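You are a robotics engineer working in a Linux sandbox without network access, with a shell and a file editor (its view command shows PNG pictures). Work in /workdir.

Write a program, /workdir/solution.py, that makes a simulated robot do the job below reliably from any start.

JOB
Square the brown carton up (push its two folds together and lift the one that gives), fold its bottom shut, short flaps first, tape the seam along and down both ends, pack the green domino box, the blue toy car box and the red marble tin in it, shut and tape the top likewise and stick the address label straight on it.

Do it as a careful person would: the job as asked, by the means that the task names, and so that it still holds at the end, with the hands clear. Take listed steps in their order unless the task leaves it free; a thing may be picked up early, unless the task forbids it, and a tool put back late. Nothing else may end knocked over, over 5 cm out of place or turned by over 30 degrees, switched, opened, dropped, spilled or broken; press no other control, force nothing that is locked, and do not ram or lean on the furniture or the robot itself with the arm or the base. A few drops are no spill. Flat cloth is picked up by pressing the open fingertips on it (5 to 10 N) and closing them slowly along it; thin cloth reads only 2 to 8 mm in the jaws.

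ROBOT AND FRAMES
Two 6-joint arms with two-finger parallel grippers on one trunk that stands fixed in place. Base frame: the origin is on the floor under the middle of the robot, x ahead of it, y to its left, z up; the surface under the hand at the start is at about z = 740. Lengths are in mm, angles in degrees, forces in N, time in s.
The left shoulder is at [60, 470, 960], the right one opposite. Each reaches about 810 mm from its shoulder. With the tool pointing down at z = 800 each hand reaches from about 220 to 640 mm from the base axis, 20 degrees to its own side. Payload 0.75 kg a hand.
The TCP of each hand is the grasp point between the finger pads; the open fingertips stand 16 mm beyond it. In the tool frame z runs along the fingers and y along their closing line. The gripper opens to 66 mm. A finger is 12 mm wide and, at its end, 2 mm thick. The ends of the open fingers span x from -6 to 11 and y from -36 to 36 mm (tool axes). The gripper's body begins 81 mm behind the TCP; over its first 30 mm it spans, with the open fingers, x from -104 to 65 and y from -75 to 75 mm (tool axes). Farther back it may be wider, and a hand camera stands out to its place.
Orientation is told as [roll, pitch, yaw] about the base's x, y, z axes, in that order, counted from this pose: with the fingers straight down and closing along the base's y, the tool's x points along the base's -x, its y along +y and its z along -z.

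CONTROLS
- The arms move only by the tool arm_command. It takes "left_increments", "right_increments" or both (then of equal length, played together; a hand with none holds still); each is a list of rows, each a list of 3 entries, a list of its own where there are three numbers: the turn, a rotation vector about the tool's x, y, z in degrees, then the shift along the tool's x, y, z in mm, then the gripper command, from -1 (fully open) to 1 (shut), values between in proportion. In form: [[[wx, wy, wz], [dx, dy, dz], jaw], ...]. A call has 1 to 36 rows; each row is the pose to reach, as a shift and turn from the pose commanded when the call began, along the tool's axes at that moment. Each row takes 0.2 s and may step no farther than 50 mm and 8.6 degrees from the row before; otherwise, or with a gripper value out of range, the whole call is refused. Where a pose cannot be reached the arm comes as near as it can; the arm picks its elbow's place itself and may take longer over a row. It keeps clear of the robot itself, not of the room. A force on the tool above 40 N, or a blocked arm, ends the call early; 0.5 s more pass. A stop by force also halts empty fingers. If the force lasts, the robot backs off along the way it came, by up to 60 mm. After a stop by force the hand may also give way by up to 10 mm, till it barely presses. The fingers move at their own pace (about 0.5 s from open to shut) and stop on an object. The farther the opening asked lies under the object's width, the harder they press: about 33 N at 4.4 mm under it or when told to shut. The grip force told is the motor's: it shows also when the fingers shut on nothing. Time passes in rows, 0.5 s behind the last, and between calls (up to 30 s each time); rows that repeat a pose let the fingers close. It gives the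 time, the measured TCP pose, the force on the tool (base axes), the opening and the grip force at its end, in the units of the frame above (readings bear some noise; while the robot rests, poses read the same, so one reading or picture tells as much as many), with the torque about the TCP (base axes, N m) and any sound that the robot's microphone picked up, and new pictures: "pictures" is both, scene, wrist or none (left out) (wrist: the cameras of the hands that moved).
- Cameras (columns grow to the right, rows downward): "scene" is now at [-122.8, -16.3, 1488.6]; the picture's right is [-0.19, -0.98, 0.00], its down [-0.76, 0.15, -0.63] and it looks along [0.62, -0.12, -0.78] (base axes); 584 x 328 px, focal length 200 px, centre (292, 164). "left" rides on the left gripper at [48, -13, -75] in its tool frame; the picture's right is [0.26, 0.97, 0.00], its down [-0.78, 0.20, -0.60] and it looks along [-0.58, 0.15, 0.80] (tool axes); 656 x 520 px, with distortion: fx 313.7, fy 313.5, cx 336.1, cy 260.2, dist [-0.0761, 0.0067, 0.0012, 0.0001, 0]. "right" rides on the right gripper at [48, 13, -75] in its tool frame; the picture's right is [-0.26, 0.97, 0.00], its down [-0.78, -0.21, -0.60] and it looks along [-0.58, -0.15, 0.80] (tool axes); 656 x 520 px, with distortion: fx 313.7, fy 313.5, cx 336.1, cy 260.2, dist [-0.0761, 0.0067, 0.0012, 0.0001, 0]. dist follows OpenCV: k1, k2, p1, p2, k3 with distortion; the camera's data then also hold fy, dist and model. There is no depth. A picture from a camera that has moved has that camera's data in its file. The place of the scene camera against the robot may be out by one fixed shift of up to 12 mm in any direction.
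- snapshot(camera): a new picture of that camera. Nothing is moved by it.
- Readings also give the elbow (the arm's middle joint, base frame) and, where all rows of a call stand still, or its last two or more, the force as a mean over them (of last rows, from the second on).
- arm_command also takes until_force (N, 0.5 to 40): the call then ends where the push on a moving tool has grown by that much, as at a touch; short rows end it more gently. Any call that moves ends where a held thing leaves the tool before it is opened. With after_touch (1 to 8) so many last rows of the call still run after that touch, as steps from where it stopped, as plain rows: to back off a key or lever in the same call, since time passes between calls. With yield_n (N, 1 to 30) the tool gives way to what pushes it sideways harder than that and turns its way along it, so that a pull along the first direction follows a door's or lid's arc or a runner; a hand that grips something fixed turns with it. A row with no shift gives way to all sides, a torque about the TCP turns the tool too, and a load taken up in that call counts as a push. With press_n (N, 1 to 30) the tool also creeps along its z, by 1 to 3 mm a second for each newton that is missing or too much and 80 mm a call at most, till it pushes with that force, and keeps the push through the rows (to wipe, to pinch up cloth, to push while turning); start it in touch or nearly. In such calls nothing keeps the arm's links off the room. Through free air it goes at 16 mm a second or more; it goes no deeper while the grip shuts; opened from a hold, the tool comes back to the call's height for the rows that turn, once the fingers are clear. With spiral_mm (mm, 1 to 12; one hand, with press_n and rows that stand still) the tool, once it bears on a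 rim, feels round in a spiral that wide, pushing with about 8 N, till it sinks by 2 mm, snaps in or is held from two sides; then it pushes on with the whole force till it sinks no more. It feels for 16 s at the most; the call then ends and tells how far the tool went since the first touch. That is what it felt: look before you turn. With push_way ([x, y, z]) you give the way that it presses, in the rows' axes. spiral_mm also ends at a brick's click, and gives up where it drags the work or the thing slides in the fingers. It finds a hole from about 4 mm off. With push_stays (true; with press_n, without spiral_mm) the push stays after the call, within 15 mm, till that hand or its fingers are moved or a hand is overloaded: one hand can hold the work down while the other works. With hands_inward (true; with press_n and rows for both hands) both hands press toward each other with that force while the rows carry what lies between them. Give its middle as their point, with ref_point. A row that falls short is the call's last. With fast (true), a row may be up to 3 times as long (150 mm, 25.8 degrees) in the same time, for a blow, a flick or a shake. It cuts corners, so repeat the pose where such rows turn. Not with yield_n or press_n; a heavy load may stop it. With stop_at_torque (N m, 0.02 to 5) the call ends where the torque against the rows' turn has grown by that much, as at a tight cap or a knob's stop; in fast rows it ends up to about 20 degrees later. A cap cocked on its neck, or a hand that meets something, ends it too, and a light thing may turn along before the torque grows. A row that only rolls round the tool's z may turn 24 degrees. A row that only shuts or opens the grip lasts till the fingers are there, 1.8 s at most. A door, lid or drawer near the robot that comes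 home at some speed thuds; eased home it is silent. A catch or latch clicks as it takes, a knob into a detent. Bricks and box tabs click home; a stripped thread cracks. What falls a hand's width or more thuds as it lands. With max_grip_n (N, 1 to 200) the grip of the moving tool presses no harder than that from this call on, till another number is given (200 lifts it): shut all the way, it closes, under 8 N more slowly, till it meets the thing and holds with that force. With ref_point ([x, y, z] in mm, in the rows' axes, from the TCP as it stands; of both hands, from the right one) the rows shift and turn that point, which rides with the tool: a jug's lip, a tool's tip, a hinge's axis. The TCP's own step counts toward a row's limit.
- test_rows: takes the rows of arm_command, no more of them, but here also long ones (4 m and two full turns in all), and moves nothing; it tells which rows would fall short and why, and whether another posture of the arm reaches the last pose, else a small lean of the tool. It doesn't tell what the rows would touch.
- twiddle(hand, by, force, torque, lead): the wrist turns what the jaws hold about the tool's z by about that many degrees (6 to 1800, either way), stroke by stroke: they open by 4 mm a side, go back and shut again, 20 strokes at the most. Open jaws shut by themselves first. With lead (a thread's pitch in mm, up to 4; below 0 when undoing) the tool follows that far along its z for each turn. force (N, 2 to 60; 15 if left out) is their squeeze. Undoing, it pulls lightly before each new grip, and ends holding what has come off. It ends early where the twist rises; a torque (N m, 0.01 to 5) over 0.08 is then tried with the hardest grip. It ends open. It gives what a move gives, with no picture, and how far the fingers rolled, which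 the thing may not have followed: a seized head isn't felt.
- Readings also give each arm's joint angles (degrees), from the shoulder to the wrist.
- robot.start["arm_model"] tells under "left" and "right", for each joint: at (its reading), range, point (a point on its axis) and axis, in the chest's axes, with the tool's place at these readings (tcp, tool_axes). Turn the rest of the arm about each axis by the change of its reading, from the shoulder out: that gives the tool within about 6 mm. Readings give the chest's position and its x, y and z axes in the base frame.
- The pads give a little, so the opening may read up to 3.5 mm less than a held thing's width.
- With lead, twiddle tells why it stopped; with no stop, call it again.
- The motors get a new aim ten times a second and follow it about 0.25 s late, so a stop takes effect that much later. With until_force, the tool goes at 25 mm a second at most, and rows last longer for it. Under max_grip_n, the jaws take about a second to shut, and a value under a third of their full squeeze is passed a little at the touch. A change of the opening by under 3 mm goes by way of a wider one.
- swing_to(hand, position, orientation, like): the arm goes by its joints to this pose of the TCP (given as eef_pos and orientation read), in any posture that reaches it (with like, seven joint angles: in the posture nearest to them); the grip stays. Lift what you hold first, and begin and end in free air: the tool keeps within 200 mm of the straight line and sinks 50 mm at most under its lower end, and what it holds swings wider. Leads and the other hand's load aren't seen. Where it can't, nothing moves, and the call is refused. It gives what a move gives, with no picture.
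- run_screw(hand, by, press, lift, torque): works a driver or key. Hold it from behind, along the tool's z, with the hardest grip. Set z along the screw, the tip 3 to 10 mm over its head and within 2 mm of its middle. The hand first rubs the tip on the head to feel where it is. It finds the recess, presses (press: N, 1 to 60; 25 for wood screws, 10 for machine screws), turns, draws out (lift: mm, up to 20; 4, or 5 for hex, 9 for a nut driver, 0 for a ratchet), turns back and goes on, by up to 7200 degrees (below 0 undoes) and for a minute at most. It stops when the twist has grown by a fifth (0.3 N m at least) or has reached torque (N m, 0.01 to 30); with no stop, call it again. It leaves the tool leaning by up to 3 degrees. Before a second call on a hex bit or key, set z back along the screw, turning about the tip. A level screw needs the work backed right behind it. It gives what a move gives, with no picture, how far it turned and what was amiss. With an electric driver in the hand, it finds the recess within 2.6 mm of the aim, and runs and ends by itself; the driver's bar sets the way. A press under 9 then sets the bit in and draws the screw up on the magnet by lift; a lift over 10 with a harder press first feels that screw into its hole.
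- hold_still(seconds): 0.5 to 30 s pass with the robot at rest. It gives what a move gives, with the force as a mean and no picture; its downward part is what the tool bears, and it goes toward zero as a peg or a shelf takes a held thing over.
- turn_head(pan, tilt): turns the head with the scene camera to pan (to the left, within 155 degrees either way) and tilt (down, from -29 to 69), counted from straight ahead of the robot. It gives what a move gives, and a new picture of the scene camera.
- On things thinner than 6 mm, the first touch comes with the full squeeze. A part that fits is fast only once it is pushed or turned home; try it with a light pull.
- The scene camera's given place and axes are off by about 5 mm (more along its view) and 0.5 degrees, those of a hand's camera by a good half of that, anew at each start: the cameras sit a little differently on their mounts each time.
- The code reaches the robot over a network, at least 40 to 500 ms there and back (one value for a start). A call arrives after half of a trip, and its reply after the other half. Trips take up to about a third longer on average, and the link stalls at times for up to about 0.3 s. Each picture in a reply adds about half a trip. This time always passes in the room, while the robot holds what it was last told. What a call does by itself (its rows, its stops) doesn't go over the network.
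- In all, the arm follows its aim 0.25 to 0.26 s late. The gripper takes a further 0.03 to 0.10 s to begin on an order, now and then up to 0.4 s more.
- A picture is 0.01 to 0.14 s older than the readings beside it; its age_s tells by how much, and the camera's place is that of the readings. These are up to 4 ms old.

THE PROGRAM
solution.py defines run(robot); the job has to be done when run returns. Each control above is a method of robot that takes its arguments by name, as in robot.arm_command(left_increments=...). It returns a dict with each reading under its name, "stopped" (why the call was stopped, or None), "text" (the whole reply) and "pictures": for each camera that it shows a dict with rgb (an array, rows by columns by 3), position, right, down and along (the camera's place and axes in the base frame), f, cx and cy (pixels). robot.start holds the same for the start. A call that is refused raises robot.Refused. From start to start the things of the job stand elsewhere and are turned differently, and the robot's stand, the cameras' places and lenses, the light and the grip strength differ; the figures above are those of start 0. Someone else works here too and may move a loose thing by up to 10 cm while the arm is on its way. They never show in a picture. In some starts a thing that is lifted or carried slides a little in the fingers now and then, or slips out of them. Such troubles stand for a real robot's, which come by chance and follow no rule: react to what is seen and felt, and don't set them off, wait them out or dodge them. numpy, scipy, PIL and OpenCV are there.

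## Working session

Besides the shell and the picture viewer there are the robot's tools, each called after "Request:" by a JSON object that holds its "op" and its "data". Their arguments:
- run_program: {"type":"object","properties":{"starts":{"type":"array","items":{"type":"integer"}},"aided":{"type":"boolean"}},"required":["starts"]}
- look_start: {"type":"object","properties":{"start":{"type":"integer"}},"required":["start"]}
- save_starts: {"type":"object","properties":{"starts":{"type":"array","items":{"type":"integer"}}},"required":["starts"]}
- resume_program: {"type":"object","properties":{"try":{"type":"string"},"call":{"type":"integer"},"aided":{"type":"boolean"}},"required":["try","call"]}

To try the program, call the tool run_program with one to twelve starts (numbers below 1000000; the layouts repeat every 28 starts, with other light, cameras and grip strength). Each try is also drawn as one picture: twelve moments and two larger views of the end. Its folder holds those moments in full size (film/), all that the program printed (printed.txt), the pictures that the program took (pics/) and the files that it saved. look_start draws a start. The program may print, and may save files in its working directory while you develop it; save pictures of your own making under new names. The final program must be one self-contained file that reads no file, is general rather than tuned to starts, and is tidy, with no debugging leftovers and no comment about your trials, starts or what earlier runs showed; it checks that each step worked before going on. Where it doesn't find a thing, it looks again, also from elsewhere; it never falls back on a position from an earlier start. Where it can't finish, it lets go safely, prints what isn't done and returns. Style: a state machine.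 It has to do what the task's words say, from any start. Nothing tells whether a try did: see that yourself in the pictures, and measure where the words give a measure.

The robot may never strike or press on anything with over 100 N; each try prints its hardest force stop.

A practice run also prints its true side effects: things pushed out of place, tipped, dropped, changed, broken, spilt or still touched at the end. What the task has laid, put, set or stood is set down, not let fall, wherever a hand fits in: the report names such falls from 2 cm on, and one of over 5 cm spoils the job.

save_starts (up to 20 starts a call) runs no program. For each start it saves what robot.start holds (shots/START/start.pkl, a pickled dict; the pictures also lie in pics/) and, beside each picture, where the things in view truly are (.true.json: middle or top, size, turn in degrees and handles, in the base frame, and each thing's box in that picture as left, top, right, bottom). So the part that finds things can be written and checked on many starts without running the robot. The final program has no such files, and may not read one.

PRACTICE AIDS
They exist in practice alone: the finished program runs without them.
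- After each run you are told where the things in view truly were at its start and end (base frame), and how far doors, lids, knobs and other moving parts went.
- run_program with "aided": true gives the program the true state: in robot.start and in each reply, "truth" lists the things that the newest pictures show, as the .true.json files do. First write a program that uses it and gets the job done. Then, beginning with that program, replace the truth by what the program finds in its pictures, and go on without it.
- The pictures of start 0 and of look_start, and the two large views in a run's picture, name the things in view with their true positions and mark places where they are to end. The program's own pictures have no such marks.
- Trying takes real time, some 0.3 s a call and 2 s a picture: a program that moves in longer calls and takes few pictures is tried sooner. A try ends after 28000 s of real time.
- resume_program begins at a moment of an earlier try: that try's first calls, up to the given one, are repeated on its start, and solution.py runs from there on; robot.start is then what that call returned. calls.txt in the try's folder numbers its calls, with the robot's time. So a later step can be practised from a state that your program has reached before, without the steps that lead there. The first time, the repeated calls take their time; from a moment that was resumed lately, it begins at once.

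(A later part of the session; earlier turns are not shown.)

```bash
cd /workdir && cat src/a_geo.py src/b_route.py
```

```text
import re
from collections import Counter, namedtuple
from contextlib import suppress
from functools import cached_property, partial
from itertools import product

import numpy as np
import cv2
from scipy.linalg import block_diag
from scipy.sparse import coo_matrix
from scipy.sparse.csgraph import connected_components, shortest_path
from scipy.spatial import ConvexHull
from scipy.spatial.transform import Rotation

# ---------------------------------------------------------------- geometry

TABLE = 740.0
UP = np.array([0.0, 0.0, 1.0])
TOOL_DOWN = np.diag([-1.0, 1.0, -1.0])


def V(*values):
    return np.array(values, float)


def norm(v):
    return float(np.linalg.norm(v))


def unit(v):
    return np.asarray(v, float) / norm(v)


def wrap(angle, period=360.0):
    return (angle + period / 2) % period - period / 2


def sind(angle):
    return np.sin(np.radians(angle))


def cosd(angle):
    return np.cos(np.radians(angle))


def heading(v):
    return float(np.degrees(np.arctan2(v[1], v[0])))


def Rx(a):
    c, s = cosd(a), sind(a)
    return np.array([[1, 0, 0], [0, c, -s], [0, s, c]])


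def Ry(a):
    c, s = cosd(a), sind(a)
    return np.array([[c, 0, s], [0, 1, 0], [-s, 0, c]])


def Rz(a):
    c, s = cosd(a), sind(a)
    return np.array([[c, -s, 0], [s, c, 0], [0, 0, 1]])


def turn(vector):
    """Rotation matrix of a rotation vector in degrees."""
    return cv2.Rodrigues(np.radians(np.asarray(vector, float)))[0]


def turn_of(R):
    """Rotation vector, in degrees, of a rotation matrix."""
    return Rotation.from_matrix(R).as_rotvec(degrees=True)


def from_rpy(angles):
    return Rz(angles[2]) @ Ry(angles[1]) @ Rx(angles[0]) @ TOOL_DOWN


def to_rpy(R):
    return Rotation.from_matrix(R @ TOOL_DOWN).as_euler("xyz", degrees=True)


def axes(z, x=None, y=None):
    """Axes with the given z, and with x or y as near as can be to the given one."""
    z = unit(z)
    if x is not None:
        y = np.cross(z, x)
    x = unit(np.cross(y, z))
    return np.column_stack([x, np.cross(z, x), z])


class Pose:
    """A rigid frame. pose @ other chains frames; pose.at(...) maps points out of it."""

    def __init__(self, p, R=None):
        self.p = np.array(p, float)
        self.R = np.eye(3) if R is None else np.array(R, float)

    def __matmul__(self, other):
        return Pose(self.p + self.R @ other.p, self.R @ other.R)

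    def __add__(self, shift):
        return Pose(self.p + shift, self.R)

    def __sub__(self, shift):
        return Pose(self.p - shift, self.R)

    def inv(self):
        return Pose(-self.R.T @ self.p, self.R.T)

    def at(self, *point):
        return np.asarray(point[0] if len(point) == 1 else point, float) @ self.R.T + self.p

    def local(self, points):
        return (np.asarray(points, float) - self.p) @ self.R

    def shifted(self, *shift):
        return Pose(self.at(*shift), self.R)

    def turned(self, vector, about):
        R = turn(vector)
        return Pose(about + R @ (self.p - about), R @ self.R)

    def blend(self, other, t):
        return Pose(self.p + t * (other.p - self.p), self.R @ turn(t * turn_of(self.R.T @ other.R)))

    def gap(self, other):
        return norm(self.p - other.p), norm(turn_of(self.R.T @ other.R))

    @property
    def yaw(self):
        return heading(self.R[:, 0])


class Trouble(Exception):
    """A step that did not work out."""


class OutOfReach(Trouble):
    def __init__(self, side, pose):
        super().__init__("the %s hand cannot reach %s" % (side, np.round(pose.p)))


# ---------------------------------------------------------------- arm kinematics

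SHOULDER = {"left": V(60, 470, 960), "right": V(60, -470, 960)}
BASE = {side: Pose(point) for side, point in SHOULDER.items()}      # where calibration finds the shoulders to be
SIDE = {"left": 1.0, "right": -1.0}
UPPER_ARM, ELBOW_KINK, FOREARM, HAND = 305.94, 11.31, 300.0, 199.8
JOINT_LOW = V(-175, -104, 2, -175, -105, -175)
JOINT_HIGH = V(175, 70, 178, 175, 126, 175)


def links(side, q, base=None):
    """Elbow, wrist centre and tool pose at the given joint angles, with the arm on its true base or another."""
    s, base = -SIDE[side], base or BASE[side]
    waist = base.R @ Rz(s * q[0])
    elbow = base.p + UPPER_ARM * (waist @ Ry(q[1] + ELBOW_KINK))[:, 2]
    forearm = waist @ Ry(q[1] + q[2])
    wrist = elbow + FOREARM * forearm[:, 2]
    R = forearm @ Rz(s * q[3]) @ Ry(q[4]) @ Rz(s * q[5])
    return elbow, wrist, Pose(wrist + HAND * R[:, 2], R)


def forward(side, q, base=None):
    return links(side, q, base)[2]


def levers(side, q):
    """How elbow, wrist and TCP move with each joint, in metres a radian: [joint, point, axis]."""
    def points(angles):
        elbow, wrist, tool = links(side, angles)
        return np.array([elbow, wrist, tool.p])
    return (np.array([points(q + 0.01 * row) for row in np.eye(6)]) - points(q)) / np.radians(10)


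def postures(side, pose):
    """The two sets of joint angles that give a tool pose (none if it is too far)."""
    s, pose = -SIDE[side], BASE[side].inv() @ pose
    w = pose.p - HAND * pose.R[:, 2]
    d = norm(w)
    if not 60 < d < UPPER_ARM + FOREARM - 0.3:
        return []
    lean = np.degrees(np.arctan2(np.hypot(w[0], w[1]), w[2]))
    q2 = lean - ELBOW_KINK - np.degrees(np.arccos((UPPER_ARM**2 + d * d - FOREARM**2) / (2 * UPPER_ARM * d)))
    q3 = lean - q2 + np.degrees(np.arccos((FOREARM**2 + d * d - UPPER_ARM**2) / (2 * FOREARM * d)))
    M = (Rz(heading(w)) @ Ry(q2 + q3)).T @ pose.R
    q4, q6 = heading(M[:, 2]), heading([-M[2, 0], M[2, 1]])
    q5 = np.degrees(np.arccos(np.clip(M[2, 2], -1, 1)))
    return [V(s * heading(w), q2, q3, s * wrap(q4 + flip), sign * q5, s * wrap(q6 + flip))
            for flip, sign in ((0, 1), (180, -1))]


def nearest_posture(side, pose, near):
    options = [near + wrap(q - near) for q in postures(side, pose)]
    return min(options, key=lambda q: norm(q - near)) if options else None


def within_reach(side, pose, reach=588.0):
    """The pose, leant about the fingertips toward the shoulder as far as the reach demands."""
    tips = pose.at(0, 0, 16)
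    for _ in range(40):
        wrist = pose.at(0, 0, -HAND)
        if norm(wrist - SHOULDER[side]) <= reach:
            break
        pose = pose.turned(unit(np.cross(wrist - tips, SHOULDER[side] - tips)), tips)
    return pose


def raised(side, q, rise):
    """Joint angles that put the TCP higher without use of the wrist, which may be near its dead point."""
    target, q = forward(side, q).p + rise * UP, np.array(q)
    for _ in range(3):
        q[:3] += np.degrees(np.linalg.solve(levers(side, q)[:3, 2].T, (target - forward(side, q).p) / 1000))
    return q


def slack(q):
    """Degrees left to the nearest joint limit; a nearly straight elbow counts as one."""
    return float(min(np.min(q - JOINT_LOW), np.min(JOINT_HIGH - q), q[2] - 22))

# ---------------------------------------------------------------- finding a free way


def lattice(xs, ys, zs):
    return np.array([(x, y, z) for x in xs for y in ys for z in zs], float)


GRIPPER_BODY = np.vstack([lattice((-18, 18), np.linspace(-78, 78, 5), (-75, -112)),
                          lattice((62,), (-34, 0, 34), (-75, -110)),
                          lattice((-119, -99, -79, -58), (-21, 0, 21), np.linspace(-88, -155, 5)),
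                          lattice((-32, 32), (-32, 32), (-150, -200))])


FINGER = [np.vstack([lattice((-6, 11), (0, 3), (17,)), lattice((-15, 18), (0, 25), (-38,))]),
          lattice((-15, 18), (0, 42), (-40, -75))]


def hand_points(gap):
    """Points on the outside of a hand, in the tool frame. The fingers are wedges."""
    fingers = [lattice((-6 - 0.25 * d, 11 + 0.25 * d), np.array([-1, 1]) * (gap / 2 + 2 + min(0.45 * d, 24)), (16 - d,))
               for d in (0, 22, 44, 66)]
    return np.vstack(fingers + [GRIPPER_BODY])


def arm_parts(side, q, gap):
    """Fingers, limbs and gripper body as convex parts, to blank them out of pictures."""
    elbow, wrist, tool = links(side, q)
    fingers = [tool.at(part * V(1, s, 1) + V(0, s * gap / 2, 0)) for s in (-1, 1) for part in FINGER]
    limbs = [np.vstack([lattice((-42, 42), (-42, 42), (-42, 42)) + end for end in ends])
             for ends in ((SHOULDER[side], elbow), (elbow, wrist))]
    return fingers, limbs, tool.at(GRIPPER_BODY)


class Solids:
    """Convex parts to keep clear of, each given by its corner points."""

    def __init__(self, parts):
        faces = [np.unique(ConvexHull(part).equations.round(4), axis=0) for part in parts]
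        self.faces, self.first = np.vstack(faces), np.cumsum([0] + [len(f) for f in faces[:-1]])

    def distance(self, points):
        """About how far each point is from the nearest part; below zero inside."""
        return np.maximum.reduceat(points @ self.faces[:, :3].T + self.faces[:, 3], self.first, axis=1).min(1)


ORIGIN = Pose((0, 0, 0))
TABLE_TOP, STAND = lattice((0, 2000), (-2000, 2000), (0, TABLE)), lattice((-500, 185), (-800, 800), (0, 833))


def instruction_card(table_edge):
    """The room at the back of the table where the card with the instructions leans."""
    return Pose((table_edge + 405, 0, TABLE), Ry(22)).at(lattice((0, 300), (-395, 110), (0, 320)))


def clearance(arm, q, solids):
    """The least distance from hand, load and forearm to the solids."""
    elbow, wrist, tool = links(arm.side, q)
    outline = tool.at(np.vstack([hand_points(arm.gap), arm.load]))
    return min(solids.distance(outline).min(), solids.distance(np.linspace(elbow, wrist, 6)).min() - 40)


def room_taken(arm):
    """An arm where it stands, as parts for the other one to avoid."""
    elbow, wrist, tool = links(arm.side, arm.q_goal)
    forearm = Pose(elbow, axes(wrist - elbow, x=UP)).at(lattice((-40, 40), (-40, 40), (-40, FOREARM + 40)))
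    return [forearm] + [tool.at(part) for part in (hand_points(arm.gap), arm.load) if len(part)]


def joint_length(a, b):
    return norm((a - b) * V(1, 1, 0.8, 0.4, 0.5, 0.25))


def find_route(arm, target, solids, margin=28.0):
    """Joint angles to pass, the target last, that keep the arm clear of the solids."""
    nodes = [arm.q_goal, target]
    ends = [(forward(arm.side, q), clearance(arm, q, solids)) for q in nodes]

    def free(q):
        tool = forward(arm.side, q)
        needed = min([margin] + [room - 4 + 0.15 * norm(tool.p - pose.p) for pose, room in ends])
        return slack(q) >= 0 and clearance(arm, q, solids) >= needed

    def open_between(a, b):
        steps = np.linspace(a, b, int(joint_length(a, b) / 1.5) + 2)
        return all(free(q) for q in np.random.default_rng(0).permutation(steps))

    random = np.random.default_rng(0)
    shut = set()
    for _ in range(8):
        while True:
            cost = np.array([[0 if (i, j) in shut else joint_length(a, b) + 10 for j, b in enumerate(nodes)]
                             for i, a in enumerate(nodes)])
            before = shortest_path(cost, indices=0, return_predecessors=True)[1]
            if before[1] < 0:
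                break
            way = [1]
            while way[0]:
                way.insert(0, before[way[0]])
            blocked = next(((i, j) for i, j in zip(way, way[1:]) if not open_between(nodes[i], nodes[j])), None)
            if blocked is None:
                return [nodes[i] for i in way[1:]]
            shut |= {blocked, blocked[::-1]}
        for t in np.repeat((0, 0.5, 1), 5):
            q = nodes[0] + t * (target - nodes[0]) + random.normal(V(-6, -14, 0, 0, 0, 0), V(10, 10, 12, 10, 14, 10))
            if free(q):
                nodes.append(q)
    raise Trouble("there is no free way for the %s arm" % arm.side)
```

```bash
cd /workdir && cat src/c_rig.py src/f_things.py
```

```text
# ---------------------------------------------------------------- moving the arms

OPEN, SHUT = -1.0, 1.0
Row = namedtuple("Row", "aim q play jaw push")


def jaw_for(gap):
    return float(np.clip(1 - gap / 33.0, OPEN, SHUT))


class Arm:
    """One arm. All poses and joint angles are true ones, that is readings plus offsets."""

    SOFTNESS = V(0.33, 0.21, 0.2, 0.72, 0.3, 2.0)    # degrees that each joint gives per N m
    MASSES = V(0.92, 0.87, 0.3)                      # kg, as if at elbow, wrist and TCP
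    STRENGTH = 11.2                                  # N m that the shoulder lifts against its friction

    def __init__(self, side):
        self.side = side
        self.offsets = np.zeros(6)      # true joint angles less the motors' readings
        self.mount = None               # the hand camera in the tool frame
        self.table_colour = None        # as that camera sees it
        self.q_read = None
        self.aim = None                 # pose last commanded, as the motors count
        self.unsure = True              # whether that pose is in doubt, as at first and after a stop
        self.q_goal = None              # joint angles last asked for
        self.play = np.zeros(6)         # the way each joint last moved, -1 to 1
        self.trim = np.zeros(6)         # lag that the friction model leaves over
        self.push = np.zeros(3)         # force that the tool is to exert
        self.jaw = OPEN
        self.force = np.zeros(3)
        self.gap = 66.0
        self.held = None                # the thing in the fingers
        self.hold = None                # its pose in the tool frame

    def read(self, reply):
        self.q_read = np.delete(V(*reply[self.side + "_joint angles"]), 2)
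        self.as_read = Pose(reply[self.side + "_eef_pos"], from_rpy(reply[self.side + "_orientation"]))
        self.force = V(*reply[self.side + "_ft_force"])
        self.gap = reply[self.side + "_finger_gap"]

    @property
    def q(self):
        return self.q_read + self.offsets

    @property
    def pose(self):
        return forward(self.side, self.q)

    @property
    def goal(self):
        return forward(self.side, self.q_goal)

    @property
    def tips(self):
        return self.pose.at(0, 0, 16)

    @property
    def blocked(self):
        """Whether the hand feels more force than friction and the wanted push account for."""
        return norm(self.force + self.push) > 17

    @property
    def load(self):
        """Points on what the hand holds, in the tool frame."""
        return self.hold.at(self.held.bulk) if self.held else np.zeros((0, 3))

    def command_for(self, q, play, push=(0, 0, 0)):
        """The pose to command so that weight, friction and the push leave the joints at q."""
        arms = levers(self.side, q)
        load = -9.81 * arms[:, :, 2] @ self.MASSES
        sag = V(0, 0.31, -0.16, 0, 0.05, 0) + V(0, 0.165, 0.13, 0.86, 0.26, 0) * load
        friction = V(0.18, 0.52, 0.43, 0.15, 0.26, 0.2) + V(0, 0.098, 0, 0.25, 0.07, 0) * np.abs(load)
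        return forward(self.side, q - self.offsets - sag + friction * play - self.trim + self.give(q, push), Pose(SHOULDER[self.side]))

    def reserve(self, q):
        """What the shoulder has to spare for lifting the arm and its load, in N m."""
        reach = norm((forward(self.side, q).at(self.hold.p) - SHOULDER[self.side])[:2]) / 1000 if self.held else 0
        return self.STRENGTH + 9.81 * levers(self.side, q)[1, :, 2] @ self.MASSES - self.push[2] * reach

    def give(self, q, push):
        """How far the joints give way under a push."""
        return self.SOFTNESS * (levers(self.side, q)[:, 2] @ push) if np.any(push) else np.zeros(6)

    def solve(self, pose, near=None):
        q = nearest_posture(self.side, pose, self.q_goal if near is None else near)
        if q is None or slack(q) < -2:
            raise OutOfReach(self.side, pose)
        return q


class Rig:
    """Both arms, and the calls that move them."""

    ROW, ROWS = (49.0, 8.4), 36

    def __init__(self, robot):
        self.robot = robot
        self.left, self.right = self.arms = Arm("left"), Arm("right")
        self.things = []                # what stands on the table
        self.fences = []                # further parts to keep out of
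        self.head = ORIGIN              # correction to the told pose of the scene camera
        self.table_colour = None        # as that camera sees it
        self.sounds = []                # all that the microphone has picked up
        self.take(robot.start)
        for arm in self.arms:
            arm.aim, arm.q_goal = arm.as_read, arm.q
            arm.mount = arm.as_read.inv() @ mount_of(robot.start["pictures"][arm.side])

    def take(self, reply):
        for line in re.findall(r"^heard: (.*)", reply.get("text", ""), re.MULTILINE):
            self.sounds += line.split(", ")
        for arm in self.arms:
            if arm.side + "_eef_pos" in reply:
                arm.read(reply)
                if arm.held:
                    arm.held.pose = arm.pose @ arm.hold
        return reply

    def call(self, name, **arguments):
        return self.take(getattr(self.robot, name)(**arguments))

    def swing(self, arm, q, push=(0, 0, 0)):
        """Go by the joints through free air. This also makes the commanded pose known exactly."""
        arm.play = np.clip(np.trunc((q - arm.q) / 0.3), -1, 1)
        arm.trim = np.zeros(6)
        aim = arm.command_for(q, arm.play, push)
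        reply = self.call("swing_to", hand=arm.side, position=aim.p.tolist(), orientation=to_rpy(aim.R).tolist(),
                          like=np.insert(q - arm.offsets, 2, 0).tolist())
        arm.aim, arm.q_goal, arm.unsure = aim, np.array(q), bool(reply["stopped"])

    def run(self, joints, jaws=None, push=None, rest=False, **options):
        """Play lists of joint angles, one list for each moving arm, in step. Trouble if that is stopped.

        jaws gives lists of gripper commands likewise, push the forces to build up on the way.
        With rest the command ends in the middle of the friction, where the joints do not creep.
        """
        count = max(len(qs) for qs in joints.values())
        plan = {}
        for arm, qs in joints.items():
            grips, force = (jaws or {}).get(arm, [arm.jaw]), (push or {}).get(arm, arm.push)
            plan[arm] = [(qs[min(i, len(qs) - 1)], grips[min(i, len(grips) - 1)],
                          arm.push + (force - arm.push) * min(i + 1, count) / count, i < count + 2)
                         for i in range(count + 3 * rest)]
        done, slips = 0, 0
        while done < count + 3 * rest:
            rows, reached = self.rows_for({arm: steps[done:] for arm, steps in plan.items()})
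            stop = self.send(rows, options)
            if not stop:
                done += reached[-1]
                continue
            # Fingers that only brush past card count as holding it, so this stop can be idle.
            slips += 1
            if "left the tool" not in stop or slips > 12 or any(arm.held and arm.gap < arm.held.width / 2 for arm in joints):
                raise Trouble(stop.splitlines()[0])
            for arm in joints:
                self.swing(arm, arm.q, plan[arm][min(done + reached[-1], count) - 1][2])
            row = re.search(r"row (\d+)", stop)
            done += ([0] + reached)[min(int(row.group(1)) - 1, len(reached))] if row else 0

    def rows_for(self, plan):
        """Rows for one call, and for each row how many steps of the plan are done after it."""
        last = {arm: Row(arm.aim, arm.q_goal, arm.play, arm.jaw, arm.push) for arm in plan}
        rows, reached = {arm: [] for arm in plan}, []
        for i, steps in enumerate(zip(*plan.values())):
            new, parts = {}, 1
            for arm, (q, jaw, force, moving) in zip(plan, steps):
                urge = q - last[arm].q if norm(q - last[arm].q) > 0.01 else arm.give(q, force - last[arm].push)
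                play = np.clip(last[arm].play + urge / 0.15, -1, 1) * moving
                arm.trim = arm.trim * np.exp(-np.abs(q - last[arm].q) / 4)
                new[arm] = Row(arm.command_for(q, play, force), q, play, jaw, force)
                parts = max(parts, *np.ceil(np.divide(last[arm].aim.gap(new[arm].aim), self.ROW)).astype(int))
            if len(reached) + parts > self.ROWS and reached:
                break
            for arm in plan:
                rows[arm] += [new[arm]._replace(aim=last[arm].aim.blend(new[arm].aim, t))
                              for t in np.arange(1, parts + 1) / parts]
            reached += [i] * (parts - 1) + [i + 1]
            last = new
        return rows, reached

    def send(self, rows, options):
        """One call of arm_command. Gives the reason if it was stopped."""
        arguments = dict(options, pictures="none")
        for arm, arm_rows in rows.items():
            steps = [(arm.aim.inv() @ row.aim, row.jaw) for row in arm_rows]
            arguments[arm.side + "_increments"] = [[turn_of(s.R).tolist(), s.p.tolist(), float(jaw)] for s, jaw in steps]
        reply = self.call("arm_command", **arguments)
        for arm in self.arms:
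            arm.unsure |= bool(reply["stopped"])
        for arm, arm_rows in rows.items():
            if reply["stopped"]:
                row = min(arm_rows, key=lambda r: sum(r.aim.gap(arm.as_read)))
                arm.aim, arm.q_goal, arm.jaw, arm.push = arm.as_read, arm.q, row.jaw, np.zeros(3)
            else:
                arm.aim, arm.q_goal, arm.play, arm.jaw, arm.push = arm_rows[-1]
        return reply["stopped"]

    def move(self, paths, step=25.0, spin=6.0, hold=0, **options):
        """Move tools along straight lines. paths maps arms to their poses, or is a list of such maps."""
        if isinstance(paths, list):
            paths = {arm: [stage[arm] for stage in paths] for arm in paths[0]}
        paths = {arm: p if isinstance(p, list) else [p] for arm, p in paths.items()}
        now = {arm: arm.goal for arm in paths}
        joints = {arm: [] for arm in paths}
        for i in range(max(len(p) for p in paths.values())):
            ahead = {arm: p[min(i, len(p) - 1)] for arm, p in paths.items()}
            parts = max(1, *(int(np.ceil(max(np.divide(now[arm].gap(ahead[arm]), (step, spin))) - 1e-6)) for arm in paths))
            for arm in paths:
                for t in np.arange(1, parts + 1) / parts:
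                    joints[arm].append(arm.solve(now[arm].blend(ahead[arm], t), joints[arm][-1] if joints[arm] else None))
            now = ahead
        self.run({arm: qs + qs[-1:] * hold for arm, qs in joints.items()}, **options)

    def glide(self, arm, stops, step=42.0, spin=7.5, past=None, **options):
        """Move by the joints, evenly, through a list of joint angles, and more slowly close past solids."""
        joints, q = [], arm.q_goal
        for stop in stops:
            probe = [forward(arm.side, q + t * (stop - q)) for t in np.linspace(0, 1, 9)]
            parts = max(max(np.divide(a.gap(b), (step, spin))) for a, b in zip(probe, probe[1:])) * 8
            parts = int(np.ceil(max(parts, np.abs(stop - q).max() / 10, 1)))
            for ahead in np.linspace(q, stop, parts + 1)[1:]:
                rows = int(np.ceil(55 / max(clearance(arm, ahead, past), 20))) if past else 1
                joints += list(np.linspace(q, ahead, rows + 1)[1:])
                q = ahead
        self.run({arm: joints}, **options)

    def other(self, arm):
        return self.left if arm is self.right else self.right

    def standing(self, *but):
        """The things with a known place that are in no hand."""
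        return [t for t in self.things if t.pose and t not in but + (self.left.held, self.right.held)]

    def surroundings(self, *but, table=True):
        return [TABLE_TOP] * table + [STAND] + self.fences + [part for thing in self.standing(*but) for part in thing.room_taken()]

    def obstacles(self, arm):
        return Solids(self.surroundings() + room_taken(self.other(arm)))

    def posture_for(self, arm, poses):
        """Joint angles for the first pose, such that the others can follow without a wrist flip."""
        best = None
        for first in postures(arm.side, poses[0]):
            qs = [first]
            for a, b in zip(poses, poses[1:]):
                for t in (0.25, 0.5, 0.75, 1):
                    qs.append(None if qs[-1] is None else nearest_posture(arm.side, a.blend(b, t), qs[-1]))
            if qs[-1] is not None and min(map(slack, qs)) >= 0:
                cost = joint_length(first, arm.q_goal) + 8 * max(12 - min(map(slack, qs)), 0) + 40 * (first[4] < 0)
                if best is None or cost < best[0]:
                    best = cost, first
        if best is None:
            raise OutOfReach(arm.side, poses[0])
        return best[1]

    def travel(self, arm, *poses, jaw=None):
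        """Go round all obstacles to the first pose, or to joint angles. The other poses are the ones to follow."""
        target = self.posture_for(arm, poses) if isinstance(poses[0], Pose) else poses[0]
        jaw = arm.jaw if jaw is None else jaw
        arm.gap = max(arm.gap, 33 * (1 - jaw))
        solids = self.obstacles(arm)
        self.glide(arm, find_route(arm, target, solids), past=solids, jaws={arm: [jaw]}, rest=not arm.unsure)
        if arm.unsure:
            self.swing(arm, target, arm.push)

    def settle(self, *arms, within=2.5, tries=2):
        """Correct what is left between the goal and the reading. For free air only."""
        for _ in range(tries):
            off = [a for a in arms if max(np.divide(a.pose.gap(a.goal), (1, 0.4))) > within and not a.blocked]
            if not off:
                return
            for arm in off:
                error = arm.q - arm.q_goal
                error[np.abs(error) < V(0.06, 0.06, 0.08, 0.15, 0.15, 0.25)] = 0
                reverse = error * arm.play > 0
                error[reverse & (np.abs(error) < 0.25)] = 0
                arm.play = np.where(error != 0, -np.sign(error), arm.play)
                arm.trim = np.clip(np.where(reverse & (error != 0), -0.1 * np.sign(error), arm.trim + error), -2, 2)
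            self.run({arm: [arm.q_goal] for arm in off}, rest=True)

    def grip(self, jaws, rows=3, **options):
        self.run({arm: [arm.q_goal] * rows for arm in jaws}, {arm: [jaw] for arm, jaw in jaws.items()}, **options)

    def press(self, forces, rows=3):
        self.run({arm: [arm.q_goal] * rows for arm in forces}, push=forces)

    def bear_down(self, arm, force):
        """Press down, and go lower till that is felt."""
        self.press({arm: -force * UP})
        for _ in range(3):
            if arm.force[2] < 0.75 * force:
                self.move({arm: arm.goal - 3 * UP})

    def picture(self, arm=None):
        """A new picture of an arm's camera, or of the scene camera, with its true place."""
        name = arm.side if arm else "scene"
        data = self.call("snapshot", camera=name)["pictures"][name]
        hands = []
        for each in self.arms:
            fingers, limbs, body = arm_parts(each.side, each.q, each.gap)
            hands += fingers + limbs + [body] * (each is not arm)
        return Camera(data, arm.pose @ arm.mount if arm else self.head @ mount_of(data), hands, (arm or self).table_colour)

# ---------------------------------------------------------------- the things, and finding them in pictures

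CARD, LENGTH, WIDTH, FLAP = 3.5, 240.0, 170.0, 86.0     # the carton's card, inner length and width, and flaps
END, FLANK = LENGTH / 2 + CARD, WIDTH / 2 + CARD        # from its middle to the outside of its walls
FLAT = 2.0                                              # the angle between its walls as it comes
BOTTOM_UP, UPRIGHT = 187.0, 103.0                       # height of the long flaps' creases, in the two ways it stands
ROLLER, ROLLER_RADIUS = V(143, -49, 29), 11.5           # in the tape gun's frame
GUN_WEIGHT = 3.5
LABEL = 92.0, 100.0
TAPE_TAIL = 45.0                                        # down a wall; the tails of top and bottom are not to meet


def box(length, width, low, high):
    return lattice((-length / 2, length / 2), (-width / 2, width / 2), (low, high))


def drum(x, y, radius, low, high):
    return np.array([(x + radius * cosd(a), y + radius * sind(a), z) for a in range(0, 360, 15) for z in (low, high)])


def cuboid(length, width, height):
    return [box(length, width, 0, height)]


def tin():
    return [drum(0, 0, 27.5, 0, 52)]


def label():
    """The label as it sticks out of its feeder."""
    return [box(*LABEL, 75, 75.2)]


def lying_carton(angle):
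    """The open tube on its long wall, from flat (0) to square (90). The frame is under that wall's middle."""
    rise = V(WIDTH * cosd(angle), 0, WIDTH * sind(angle) - 2.5 * cosd(angle))
    folds = [V(-LENGTH / 2, 0, CARD), V(LENGTH / 2, 0, CARD), V(LENGTH / 2, 0, CARD) + rise, V(-LENGTH / 2, 0, CARD) + rise]
    parts = []
    for a, b, inset in zip(folds, folds[1:] + folds[:1], (3, 5, 3, 5)):
        wall = Pose((a + b) / 2, axes(np.cross(b - a, (0, -1, 0)), x=b - a))
        parts += [wall.at(box(norm(b - a), 101, 0, CARD)), wall.at(box(norm(b - a) - 2 * inset, 101 + 2 * FLAP, 0, CARD))]
    return parts


def standing_carton(crease, skew, near, far, right, left):
    """The carton on end, with the angles of its upper flaps. The frame is under its middle, x from near to far."""
    shear = np.array([[1, sind(skew), 0], [0, cosd(skew), 0], [0, 0, 1]])
    parts = [box(2 * END, 2 * FLANK, 0, crease - 3)]
    for yaw, out, span, height, angle in ((180, END, WIDTH, crease - 4, near), (0, END, WIDTH, crease - 4, far),
                                          (-90, FLANK, LENGTH, crease, right), (90, FLANK, LENGTH, crease, left)):
        hinge = Pose((0, 0, 0), Rz(yaw)) @ Pose((out - CARD / 2, 0, height), Ry(-angle))
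        parts.append(hinge.at(box(CARD, span - 2, -2, FLAP)))
    return [part @ shear.T for part in parts]


def tape_gun():
    """Handle, roll, the tape on its way to the roller, and the roller, with the gun lying on its side."""
    return [lattice((-152, -25), (-27, -7), (14, 44)), drum(38.5, 9.5, 53, 4, 56),
            np.vstack([lattice((80,), (40, 42), (5, 53)), lattice((130, 132), (-53,), (5, 53))]), drum(*ROLLER[:2], ROLLER_RADIUS, 5, 53)]


class Thing:
    """Something with a pose and perhaps angles. Its shape is a list of convex parts in its own frame.

    width is what it reads in the fingers, unseen are points of it that do not show in its colours,
    and yaws are the ways it may be turned.
    """

    def __init__(self, name, shape, colours, print_colours=(), angles=(), width=0.0, unseen=(), yaws=range(0, 360, 15)):
        self.name, self.shape, self.colours, self.print_colours = name, shape, colours, print_colours
        self.width, self.unseen, self.yaws = width, np.reshape(unseen, (-1, 3)), yaws
        self.pose, self.angles = None, V(*angles)

    @property
    def points(self):
        return np.vstack(self.shape(*self.angles))

    @property
    def bulk(self):
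        return np.vstack([self.points, self.unseen])

    @property
    def middle(self):
        return self.pose.at((self.points.min(0) + self.points.max(0)) / 2)

    def parts(self, change=None):
        pose, angles = (self.pose, self.angles) if change is None else self.changed(change)
        return [pose.at(part) for part in self.shape(*angles)]

    def changed(self, change):
        return self.pose @ Pose(change[3:6], turn(change[:3])), self.angles + change[6:]

    def room_taken(self):
        """Convex parts for the arms to avoid. A hollow thing counts as filled."""
        parts = self.shape(*self.angles)
        parts = [self.points] if len(self.angles) else parts + [self.unseen] * (len(self.unseen) > 0)
        return [self.pose.at(part) for part in parts]

    def evidence(self, camera, others):
        """Where the picture has the thing's colours, and how much each pixel counts."""
        colours = camera.colours
        counts = camera.clear * colours["lit"] * (1 - cv2.dilate(camera.silhouette(others), np.ones((7, 7), np.uint8)))
        found = np.maximum.reduce([colours[name] for name in self.colours])
        found = cv2.morphologyEx(found, cv2.MORPH_CLOSE, np.ones((5, 5), np.uint8))
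        for name in self.print_colours:
            counts = counts * (1 - cv2.dilate(colours[name], np.ones((3, 3), np.uint8)))
        if self.print_colours and not len(self.angles):
            for outline in cv2.findContours((found * camera.clear > 0.7).astype(np.uint8), cv2.RETR_EXTERNAL, cv2.CHAIN_APPROX_SIMPLE)[0]:
                cv2.fillConvexPoly(found, cv2.convexHull(outline), 1)
        return found, counts


Match = namedtuple("Match", "quality seen")


def on_table(shift, spin, *angles):
    """How far each unknown of a fit may be from its guess, for a thing that stands on a level."""
    return V(0, 0, spin, shift, shift, 0, *angles)


def fit(thing, cameras, spread, others=(), coarsest=16):
    """Move the thing till its outline matches the pictures; others are parts to blank out.

    Gives how well the outline matches (1 is perfect), and how much of it shows.
    """
    points = thing.pose.at(thing.points)
    radius = np.linalg.norm(points - points.mean(0), axis=1).max()
    lever = np.concatenate([np.full(3, 57.3 / radius), np.ones(3), np.full(len(thing.angles), 0.6)])
    windows = []
    for camera in cameras:
        scale = camera.f / norm(points.mean(0) - camera.pose.p)
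        left, top, wide, high = cv2.boundingRect(camera.silhouette(thing.parts()))
        pad = int(scale * (20 + 4 * coarsest))
        crop = np.s_[max(top - pad, 0):top + high + pad, max(left - pad, 0):left + wide + pad]
        if min(wide, high) > 2:
            windows.append((camera, crop, scale, *(layer[crop] for layer in thing.evidence(camera, others))))
    if not windows:
        return Match(0.0, 0.0)

    def misfit(change, cell):
        parts, result = thing.parts(change), []
        for camera, crop, scale, found, counts in windows:
            residual = (camera.silhouette(parts)[crop] - found) * counts
            size = np.maximum(np.round(V(*found.shape[::-1]) / (cell * scale)), 2).astype(int)
            coarse = cv2.GaussianBlur(cv2.resize(residual, tuple(size), interpolation=cv2.INTER_AREA), None, 0.8)
            result.append(coarse.ravel() * np.sqrt(0.15 * cell**3 * min(scale, 1) ** 2))
        return np.concatenate(result)

    change = np.zeros(len(spread))
    for cell in [c for c in (32, 16, 8, 4, 2) if c <= coarsest]:
        free = np.flatnonzero(spread > (np.arange(len(spread)) >= 6) * (cell > 4) * cell * 0.45)
        prior = np.diag(spread[free] ** -2.0)
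        for _ in range(6):
            probes = np.diag(lever * max(cell / 2, 1.5))[free]
            slope = np.array([(misfit(change + p, cell) - misfit(change - p, cell)) / (2 * p.sum()) for p in probes])
            normal = slope @ slope.T + prior
            step = -np.linalg.solve(normal, slope @ misfit(change, cell) + prior @ change[free])
            size = np.abs(step / lever[free]).max() / cell
            change[free] += step / max(size / 1.5, 1)
            if size < 0.15:
                break
    thing.pose, thing.angles = thing.changed(change)
    tally = np.zeros((2, 3))
    for camera, crop, scale, found, counts in windows:
        mask = camera.silhouette(thing.parts())[crop]
        for row, region in zip(tally, (mask, 1 - mask)):
            depth = cv2.distanceTransform(region, cv2.DIST_L2, 3)
            band = (depth > 1 + scale) & (depth < 3 + 6 * scale)
            row += (found * counts)[band].sum(), counts[band].sum(), band.sum()
    inside, outside = tally[:, 0] / np.maximum(tally[:, 1], 30)
    return Match(inside - outside, tally[0, 1] / max(tally[0, 2], 1))


def search(thing, camera, others=(), level=TABLE):
    """Look for the thing anywhere on the table in one picture, and leave it at the best place."""
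    found, counts = thing.evidence(camera, others)
    top = level + thing.points[:, 2].max()
    table = camera.silhouette([lattice((215, 740), (-640, 500), (TABLE, top))])
    gain = ((2 * found - 1) * counts).astype(np.float32)
    blobs = cv2.morphologyEx(((found * counts > 0.4) * table).astype(np.uint8), cv2.MORPH_CLOSE, np.ones((5, 5), np.uint8))
    _, _, stats, centres = cv2.connectedComponentsWithStats(blobs)
    middle = thing.points.mean(0)

    def placed(pixel, yaw):
        return Pose(camera.on_level(pixel, level + middle[2]) - Rz(yaw) @ middle, Rz(yaw))

    def best_near(pixel, yaw):
        """Slide the outline over the picture, to where it covers the most."""
        thing.pose = placed(pixel, yaw)
        mask = camera.silhouette(thing.parts()).astype(np.float32)
        left, upper, wide, high = cv2.boundingRect(mask.astype(np.uint8))
        if min(wide, high) < 2:
            return 0.0, thing.pose
        reach = max(wide, high) // 3
        around = np.pad(gain, reach)[upper:upper + high + 2 * reach, left:left + wide + 2 * reach]
        _, worth, _, best = cv2.minMaxLoc(cv2.matchTemplate(around, mask[upper:upper + high, left:left + wide], cv2.TM_CCORR))
        return worth, placed(pixel + best - reach, yaw)

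    results = [(0.0, Match(0.0, 0.0), thing.pose)]
    for blob in np.argsort(-stats[1:, cv2.CC_STAT_AREA])[:6] + 1:
        guesses = [best_near(centres[blob], yaw) for yaw in thing.yaws]
        worth, thing.pose = max(guesses, key=lambda guess: guess[0])
        if worth > 0.2 * camera.silhouette(thing.parts()).sum():
            match = fit(thing, [camera], on_table(40, 30, *0 * thing.angles), others)
            results.append((match.quality * np.sqrt(match.seen), match, thing.pose))
    _, match, thing.pose = max(results, key=lambda result: result[0])
    return match
```

```bash
cd /workdir && sed -n 1,340p src/h_job.py
```

```text
# ---------------------------------------------------------------- the job

ALL_LOOSE_THINGS = lattice((0, 1000), (-800, 800), (0, 825))
FOLD_SPOTS = 0, 15, -15, 30, -30    # where along a fold a hand may take it

# How a thing goes into the carton: the hand's lean and its grip along the thing, the thing's place along the
# carton, and its sideways tilt on entering, landing and leaving. The tilt keeps the wide gripper between the flaps.
# All goes to the near end, so that the far flap can be folded right in.
Packing = namedtuple("Packing", "thing arm lean grip along entering landing leaving")


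class Job(Bench):
    """The state machine. Each state acts, checks what came of it, and gives the next state."""

    def __init__(self, robot):
        super().__init__(robot)
        self.carton = Thing("carton", lying_carton, ["brown"], angles=[FLAT])
        self.gun = Thing("tape gun", tape_gun, ["red", "orange"], width=22,
                         unseen=np.vstack([drum(*ROLLER[:2], 13, 0, 58), lattice((-10,), (-40, 0), (5, 53))]))
        self.label = Thing("label", label, ["white"], yaws=range(-130, -45, 10),
                           unseen=lattice((-60, 60), (-27, 92), (0, 75)))
        dominoes = Thing("domino box", partial(cuboid, 140, 50, 36), ["green"], ["white"], width=49)
        car = Thing("toy car box", partial(cuboid, 110, 45, 40), ["blue"], ["white", "yellow"], width=44)
        marbles = Thing("marble tin", tin, ["red", "white"], width=55)
        self.things = [self.carton, self.gun, dominoes, car, self.label, marbles]
        self.to_pack = [Packing(dominoes, self.left, 15, 18, -32, -25, -25, -31),
                        Packing(car, self.left, 20, 15, -12, 14, 3, 6),
                        Packing(marbles, self.right, -22, 0, -88, 24, 24, 27)]
        self.carton.yaws = self.label.yaws
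        self.doubts = [20]                  # how far the carton's angles may be from what is expected
        self.crease = BOTTOM_UP
        self.folding_place = None           # where both hands reach the carton's ends from above
        self.work_place = None              # where they reach its long walls, and inside
        self.ends_down = False              # whether the upper short flaps have been folded right in
        self.taped = False                  # whether tape has been seen on the upper seam
        self.trouble = None                 # what last went wrong
        self.after_trouble = "calibrate"    # the state to go on from after recovering
        self.attempt = 0                    # how often the present step has been tried before

    # ------------------------------------------------------------ getting to know the cell

    def calibrate(self):
        self.fences = [ALL_LOOSE_THINGS, instruction_card(NEAREST_EDGE)]
        self.park()
        views = [View(self.picture(), None, None)]
        for arm in self.arms:
            for q in CALIBRATION_VIEWS:
                self.travel(arm, q)
                views.append(View(self.picture(arm), arm, arm.q))
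            self.park(arm)
        shared = adjust_bundle(self, views)
        for owner, arm in ((self, None), (self.left, self.left), (self.right, self.right)):
            cameras = [view.camera for view in views if view.arm is arm]
            owner.table_colour = table_colour(cameras)
            for camera in cameras:
                camera.table_colour = owner.table_colour
        level(self, [view.camera for view in views[1:]])
        if np.sum(shared[1:] < 15) > 4:
            raise Trouble("the cameras share too little to be calibrated")
        self.after_trouble = "survey"
        return "survey"

    def survey(self):
        scene = self.picture()
        for thing in self.things:
            self.find(thing, scene)
        edge = table_edge(scene)
        self.fences = [instruction_card(edge)]
        ahead = np.clip(edge + 95, 388, 412)
        self.folding_place, self.work_place = place(ahead, -60, -90), place(ahead, -70, -40)
        self.after_trouble = "inspect"
        return "inspect"

    # ------------------------------------------------------------ watching the carton

    def inspect(self):
        """Look at the carton, and choose the step that it is ready for."""
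        self.look_at_carton()
        if self.carton.shape is lying_carton:
            return "stand_up" if self.carton.angles[0] > 82 else "square" if self.carton.angles[0] > 5 else "make_room"
        near, far, right, left = self.carton.angles[1:]
        self.ends_down &= min(near, far) > 30
        if self.ends_down:
            self.carton.angles[1:3], self.doubts[1:3] = 95, (0, 0)
        out_of_reach, self.trouble = isinstance(self.trouble, OutOfReach), None
        if max(np.divide(self.carton.pose.gap(self.place), (24, 6))) > (0.4 if out_of_reach else 1):
            return "shift"
        if self.taped:
            return "turn_over" if self.crease == BOTTOM_UP else "stick_label"
        if self.crease == UPRIGHT and self.to_pack:
            return "pack"
        if self.ends_down and min(right, left) > 28:
            return "check_tape" if min(right, left) > 75 else "hold_shut"
        if self.crease == BOTTOM_UP:
            return "fold_sides" if self.ends_down else "fold_bottom_ends"
        return "fold_sides" if self.ends_down and right > 28 else "fold_top"

    @property
    def place(self):
        return self.folding_place if self.crease == BOTTOM_UP and not self.ends_down else self.work_place

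    def expect(self, pose, *angles):
        self.carton.pose, self.carton.angles = pose, V(*angles)

    def look_at_carton(self):
        """Measure the carton's pose and angles from both sides. Long flaps that were flat may have sprung up."""
        carton = self.carton
        for offset in (V(-80, 230, 330), V(-30, 180, 380), V(-140, 260, 300)):
            for arm in sorted(self.arms, key=lambda arm: norm(arm.tips - carton.middle)):
                self.point_camera(arm, carton.middle, offset * V(1, SIDE[arm.side], 1))
            cameras = [self.picture(arm) for arm in (self.left, self.right, None)]
            guesses = [(carton.angles, on_table(25, 12, *self.doubts))]
            if 90 in carton.angles[3:]:
                guesses = [(V(*carton.angles[:3], 90, 90), on_table(25, 12, 2, 0, 0, 0, 0)),
                           (np.minimum(carton.angles, (90, 95, 95, 48, 48)), on_table(25, 12, 2, 0, 0, 20, 20))][:2 - self.taped]
            if self.confirm_best(carton, cameras, guesses, coarsest=32):
                return
            carton.yaws = carton.pose.yaw + np.arange(-80, 81, 10)
            self.find(carton)
        raise Trouble("the carton is not as expected")

    def approach(self, stages, jaw):
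        """Bring hands to the first of the stages that they are to pass, and see that the carton has stayed put."""
        for arm in stages[0]:
            self.travel(arm, *(stage[arm] for stage in stages), jaw=jaw)
        self.settle(*stages[0])
        self.check_carton()

    def check_carton(self):
        if self.has_moved(self.carton, self.picture(), 16):
            raise Trouble("the carton has been moved")

    # ------------------------------------------------------------ squaring the carton

    def behind_fold(self, tube, angle, away=0, across=0):
        """The left hand against the fold that stays on the table, leaning clear of the rising wall."""
        lean, rise = np.interp(angle, (30, 60, 88), (14, 26, 50)), np.interp(angle, (25, 50, 70), (-3, 7, 14))
        tips = (-LENGTH / 2 - 6 * cosd(lean) - away, across, 11 * sind(lean) + rise)
        return within_reach("left", hand(tube, tips, slant(lean, 1, 0), (-1, 0, 0)))

    def on_fold(self, tube, angle, away=0, across=0, overlap=20):
        """The open right hand at the fold that rises: the outer finger behind it, the inner one over the top wall."""
        lean = np.interp(angle, (0, 25, 90, 105, 135), (22, 18, 18, 8, 2))
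        overlap = min(overlap, np.interp(angle, (0, 45, 80), (13, 16, 20)), 66 * sind(lean))
        top = 2 * CARD + WIDTH * sind(angle) + 1
        under = overlap * sind(min(lean, 90 - angle)) / cosd(min(lean, 90 - angle))
        outer = V(LENGTH / 2 + WIDTH * cosd(angle) + CARD * sind(angle) - under + away, across, top - overlap)
        return hand(tube, outer + 33 * V(-cosd(lean), 0, sind(lean)), slant(lean, -1, 0), (0, -1, 0))

    def make_room(self):
        """If a hand does not fit in behind a fold, draw the flat carton aside with a hand pressed on it."""
        right, flat, solids = self.right, self.carton.pose, Solids(self.surroundings(self.carton, table=False))

        def room(shift):
            rooms = (max(self.room([{arm: hold(flat.shifted(shift, 0, 0), FLAT, 10, across)}], solids) for across in FOLD_SPOTS)
                     for arm, hold in zip(self.arms, (self.behind_fold, self.on_fold)))
            return min(14, *rooms) - 0.2 * abs(shift)

        def on_top(along, rise):
            return {right: hand(flat, (170 + along, 0, 2 * CARD + rise), slant(10, -1, 0), (1, 0, 0))}

        shift = max((0, 15, -15, 25, -25, 35), key=room)
        if shift == 0 or self.attempt > 1:
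            return "loosen"
        self.approach([on_top(0, 40), on_top(shift, 0)], OPEN)
        self.move(on_top(0, 2), step=8)
        self.bear_down(right, 8)
        self.move({right: right.goal + 1.2 * shift * flat.R[:, 0]}, step=5, hold=2)
        self.move({right: right.goal + 50 * UP}, step=10, push={right: NO_PUSH})
        self.carton.pose = flat.shifted(shift, 0, 0)
        return "inspect"

    def lift_fold(self, start, last, overlap, most_force):
        """Push the two folds together and lift the one that gives. Gives the hands' poses as a function of the angle."""
        left, right, first, along = self.left, self.right, self.carton.pose, self.carton.pose.R[:, 0]
        holds = {left: self.behind_fold, right: partial(self.on_fold, overlap=overlap)}

        def slid(share, angle):
            """The tube slides along as it opens, so that the left hand has room to lean."""
            return first.shifted(share * WIDTH * (cosd(start) - cosd(min(angle, 88))), 0, 0)

        spots = {arm: self.roomiest(FOLD_SPOTS, lambda across: [{arm: holds[arm](first, start, 8, across)}],
                                    self.carton, enough=10) for arm in self.arms}
        slide = self.roomiest(sorted((0.15, 0.3, 0.45, 0.6, 0.75), reverse=not self.attempt),
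                              lambda share: [{left: self.behind_fold(slid(share, 88), 88, 0, spots[left])}], self.carton)
        tube = partial(slid, slide * (start < 60))

        def hands(angle, away=0, rise=0):
            return {arm: holds[arm](tube(angle), angle, away, spots[arm]) + rise * UP for arm in self.arms}

        def squeeze(angle):
            force = min(np.interp(angle, (9, 18, 25, 32, 40, 55, 70, 80), (29, 22, 16, 12, 9, 6, 4, 3)), most_force)
            return {left: force * along - np.interp(angle, (25, 40), (7, 0)) * UP, right: -force * along}

        for arm in self.arms:
            self.travel(arm, *(stage[arm] for stage in (hands(start, 10, 70), hands(start), hands(last))), jaw=SHUT if arm is left else OPEN)
        self.move(hands(start, 10, 22))
        self.settle(left, right, within=1.5)
        self.check_carton()
        self.move(hands(start, 10), step=5)
        self.settle(right, within=1)
        self.move(hands(start, -3), step=4)
        self.press(squeeze(start), rows=6)
        stops = [start] + [angle for angle in (9, 18, 25, 32, 40, 55, 70, 88) if start < angle <= last]
        for lower, upper in zip(stops, stops[1:]):
            self.move([hands((lower + upper) / 2), hands(upper)], step=7, spin=4, push=squeeze(upper))
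        self.expect(tube(last), last)
        return hands

    def let_fold_down(self, hands, first, last):
        along = self.carton.pose.R[:, 0]
        self.move([hands(angle) for angle in np.linspace(first, last, 6)], step=10, push={self.left: 4 * along, self.right: -4 * along})
        self.move([hands(last, 10), hands(last, 10, 50)], step=10, push={arm: NO_PUSH for arm in self.arms})
        slid_back = along @ (hands(last)[self.left].p - hands(first)[self.left].p)
        self.expect(self.carton.pose.shifted(slid_back, 0, 0), last)

    def loosen(self):
        """Open the flat tube a little, for good. It gives most easily to a fingertip right at the level of the crease."""
        hands = self.lift_fold(FLAT, 40, (7, 9.5, 5, 13, 7)[self.attempt], 20 + 4 * self.attempt)
        self.let_fold_down(hands, 40, 10)
        return "inspect"

    def square(self):
        """Raise the fold, and bend the tube on so far that it springs back to square."""
        left, right, start, along = self.left, self.right, self.carton.angles[0], self.carton.pose.R[:, 0]

        def bend(first, last, push):
            self.move({right: [hands(angle)[right] for angle in np.linspace(first, last, 7)[1:]]}, step=9, push={right: push})

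        hands = self.lift_fold(start, 88, 20, 20)
        if not self.confirm(self.carton, [self.picture()], on_table(15, 8, 15)) or self.carton.angles[0] < 74:
            self.let_fold_down(hands, 88, start)
            raise Trouble("the fold does not rise")
        self.press({left: NO_PUSH})
        self.bear_down(right, 13)
        self.move({left: [left.goal.shifted(0, 0, -20), left.goal.shifted(0, 0, -110) + 40 * UP]}, step=12)
        self.park(left)
        most = 137 + 3 * self.attempt
        for back in (92, 86):
            bend(90, 110, -along - 8 * UP)
            bend(110, most, -5 * UP)
            bend(most, back, -3 * UP)
        self.move({right: [hands(86, 6, 15)[right], hands(86, 30, 70)[right]]}, step=10, push={right: NO_PUSH})
        self.carton.angles[0] = 86
        return "inspect"

    # ------------------------------------------------------------ turning the carton between both hands

    def carry(self, hands, way):
        """Squeeze the carton between the hands, take it along a way of frames and tilts, and let go."""
        left, right = self.arms
        stages = [hands(*stop) for stop in way]

        def beside(stop, away, rise):
            return {arm: within_reach(arm.side, pose + rise * UP) for arm, pose in hands(*stop, away).items()}

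        def squeeze(stage):
            inward = 8 * unit(stage[right].p - stage[left].p)
            return {left: inward, right: -inward}

        self.approach([beside(way[0], 28, 20)] + stages, jaw_for(42))
        self.move([beside(way[0], 12, 0), stages[0]], step=6)
        self.press(squeeze(stages[0]))
        if norm(right.pose.p - left.pose.p) < norm(stages[0][right].p - stages[0][left].p) - 12:
            raise Trouble("the carton is not between the hands")
        self.move(stages[1], step=7, spin=4)
        self.move(stages[2:-1], spin=5, push=squeeze(stages[-1]))
        self.move(stages[-1], step=5)
        self.press({left: NO_PUSH, right: NO_PUSH})
        self.move([beside(way[-1], 14, 8), beside(way[-1], 34, 60)], step=10)

    def stand_up(self):
        """Tip the tube onto its top end, so that the bottom flaps point up."""
        def hands(frame, tilt, away=0):
            return {arm: hand(frame, (end * (END + away + 6 * sind(tilt)), 0, 0), slant(90 - tilt, -end, 0), (0, 0, -1))
                    for arm, end in zip(self.arms, (-1, 1))}

        lying = self.carton.pose.shifted(0, -18, 88)
        standing = self.folding_place @ Pose((0, 0, 152), Rx(-90))
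        tilt = self.roomiest((30, 38, 22, 14), lambda t: [hands(lying, t, 28), hands(lying, t)], self.carton, table=True)
        turning = [((lying + 110 * UP).blend(standing + 46 * UP, t), 0) for t in np.linspace(0.2, 1, 5)]
        self.carry(hands, [(lying, tilt), (lying + 80 * UP, 0)] + turning + [(standing + 15 * UP, 0), (standing, 0)])
        self.carton.shape, self.doubts = partial(standing_carton, BOTTOM_UP), [5, 15, 15, 15, 15]
        self.expect(self.folding_place, 0, 0, 0, 0, 0)
        return "inspect"

    def on_walls(self, half, twists, frame, tilt, away=0):
        """Both hands on the walls that lie across a frame's y axis, each tilted up and twisted about that axis."""
        return {arm: hand(frame @ Pose((0, 0, 0), Ry(twist)), (0, side * (half + away + 6 * sind(abs(tilt))), 0),
                          slant(90 - tilt, 0, -side), UP) for arm, side, twist in zip(self.arms, (1, -1), twists)}

    def turn_over(self):
        """Roll the carton over between the hands, onto its taped bottom."""
        start, end = self.carton.pose + 116 * UP, self.work_place @ Pose((0, 0, 73), Ry(180))
        rolling = [(Pose(self.work_place.p + 222 * UP, Rz(-22) @ Ry(-angle)), 0) for angle in range(0, 181, 15)]
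        way = [(start, 40), (start + 30 * UP, 34)] + rolling + [(end + 15 * UP, -42), (end - 3 * UP, -42)]
        twists = self.roomiest(product((-18, -30, -6), (15, 28, 2)), lambda twists: [self.on_walls(FLANK, twists, *stop) for stop in way],
                               self.carton, enough=12, table=True)
        self.carry(partial(self.on_walls, FLANK, twists), way)
        self.crease, self.carton.shape, self.doubts = UPRIGHT, partial(standing_carton, UPRIGHT), [2, 5, 5, 5, 5]
        self.carton.print_colours = ["green", "blue", "red"]
        self.expect(self.work_place, -self.carton.angles[0], 0, 0, 0, 0)
        self.ends_down = self.taped = False
        return "inspect"

    def shift(self):
        """Bring a carton that has been displaced back to its place, by the two walls that the hands reach best."""
        def way(half, tilt):
            start, end = (pose @ Pose((0, 0, self.crease - 45), Rz(90 * (half == END))) for pose in (self.carton.pose, self.place))
            return [(frame, tilt) for frame in (start, start + 10 * UP, end + 10 * UP, end)]

        def stages(option):
            tilt, half, twists = option
            return [self.on_walls(half, twists, *stop, away) for stop, away in zip(way(half, tilt), (28, 0, 0, 28))]

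        options = product((42, 52, 30, 62), (FLANK, END), product((0, 25, -25, 45, -45), repeat=2))
        tilt, half, twists = self.roomiest(options, stages, self.carton, table=True)
        self.carry(partial(self.on_walls, half, twists), way(half, tilt))
        self.carton.pose = self.place
        return "inspect"

    # ------------------------------------------------------------ folding the flaps

    def over_end(self, frame, along, rise):
        """An open hand over an end of the carton, its fingers one behind the other along it."""
        return hand(frame, (along, 20, self.crease - 4 + rise), slant(15, 0, 1), (0, -1, 0))

    def behind_short_flap(self, end, angle, away=0):
        """The inner finger behind a short flap, so that the outer one stays outside the wall."""
        out = np.interp(angle, (0, 24, 90), (18, 4, 2)) + away
        along = END + 31.5 - 50 * sind(angle) + out * cosd(angle)
        return self.over_end(self.carton.pose, end * along, 50 * cosd(angle) + 2 * sind(angle))

    def pinch_ends(self, ends, goal=None):
        """Pinch short flaps against their walls: from there they spring back to level. Shift the carton by them; it lags in turning."""
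        def hands(frame, along, rise):
            return {arm: self.over_end(frame, end * along, rise) for arm, end in ends.items()}

        start = self.carton.pose
```

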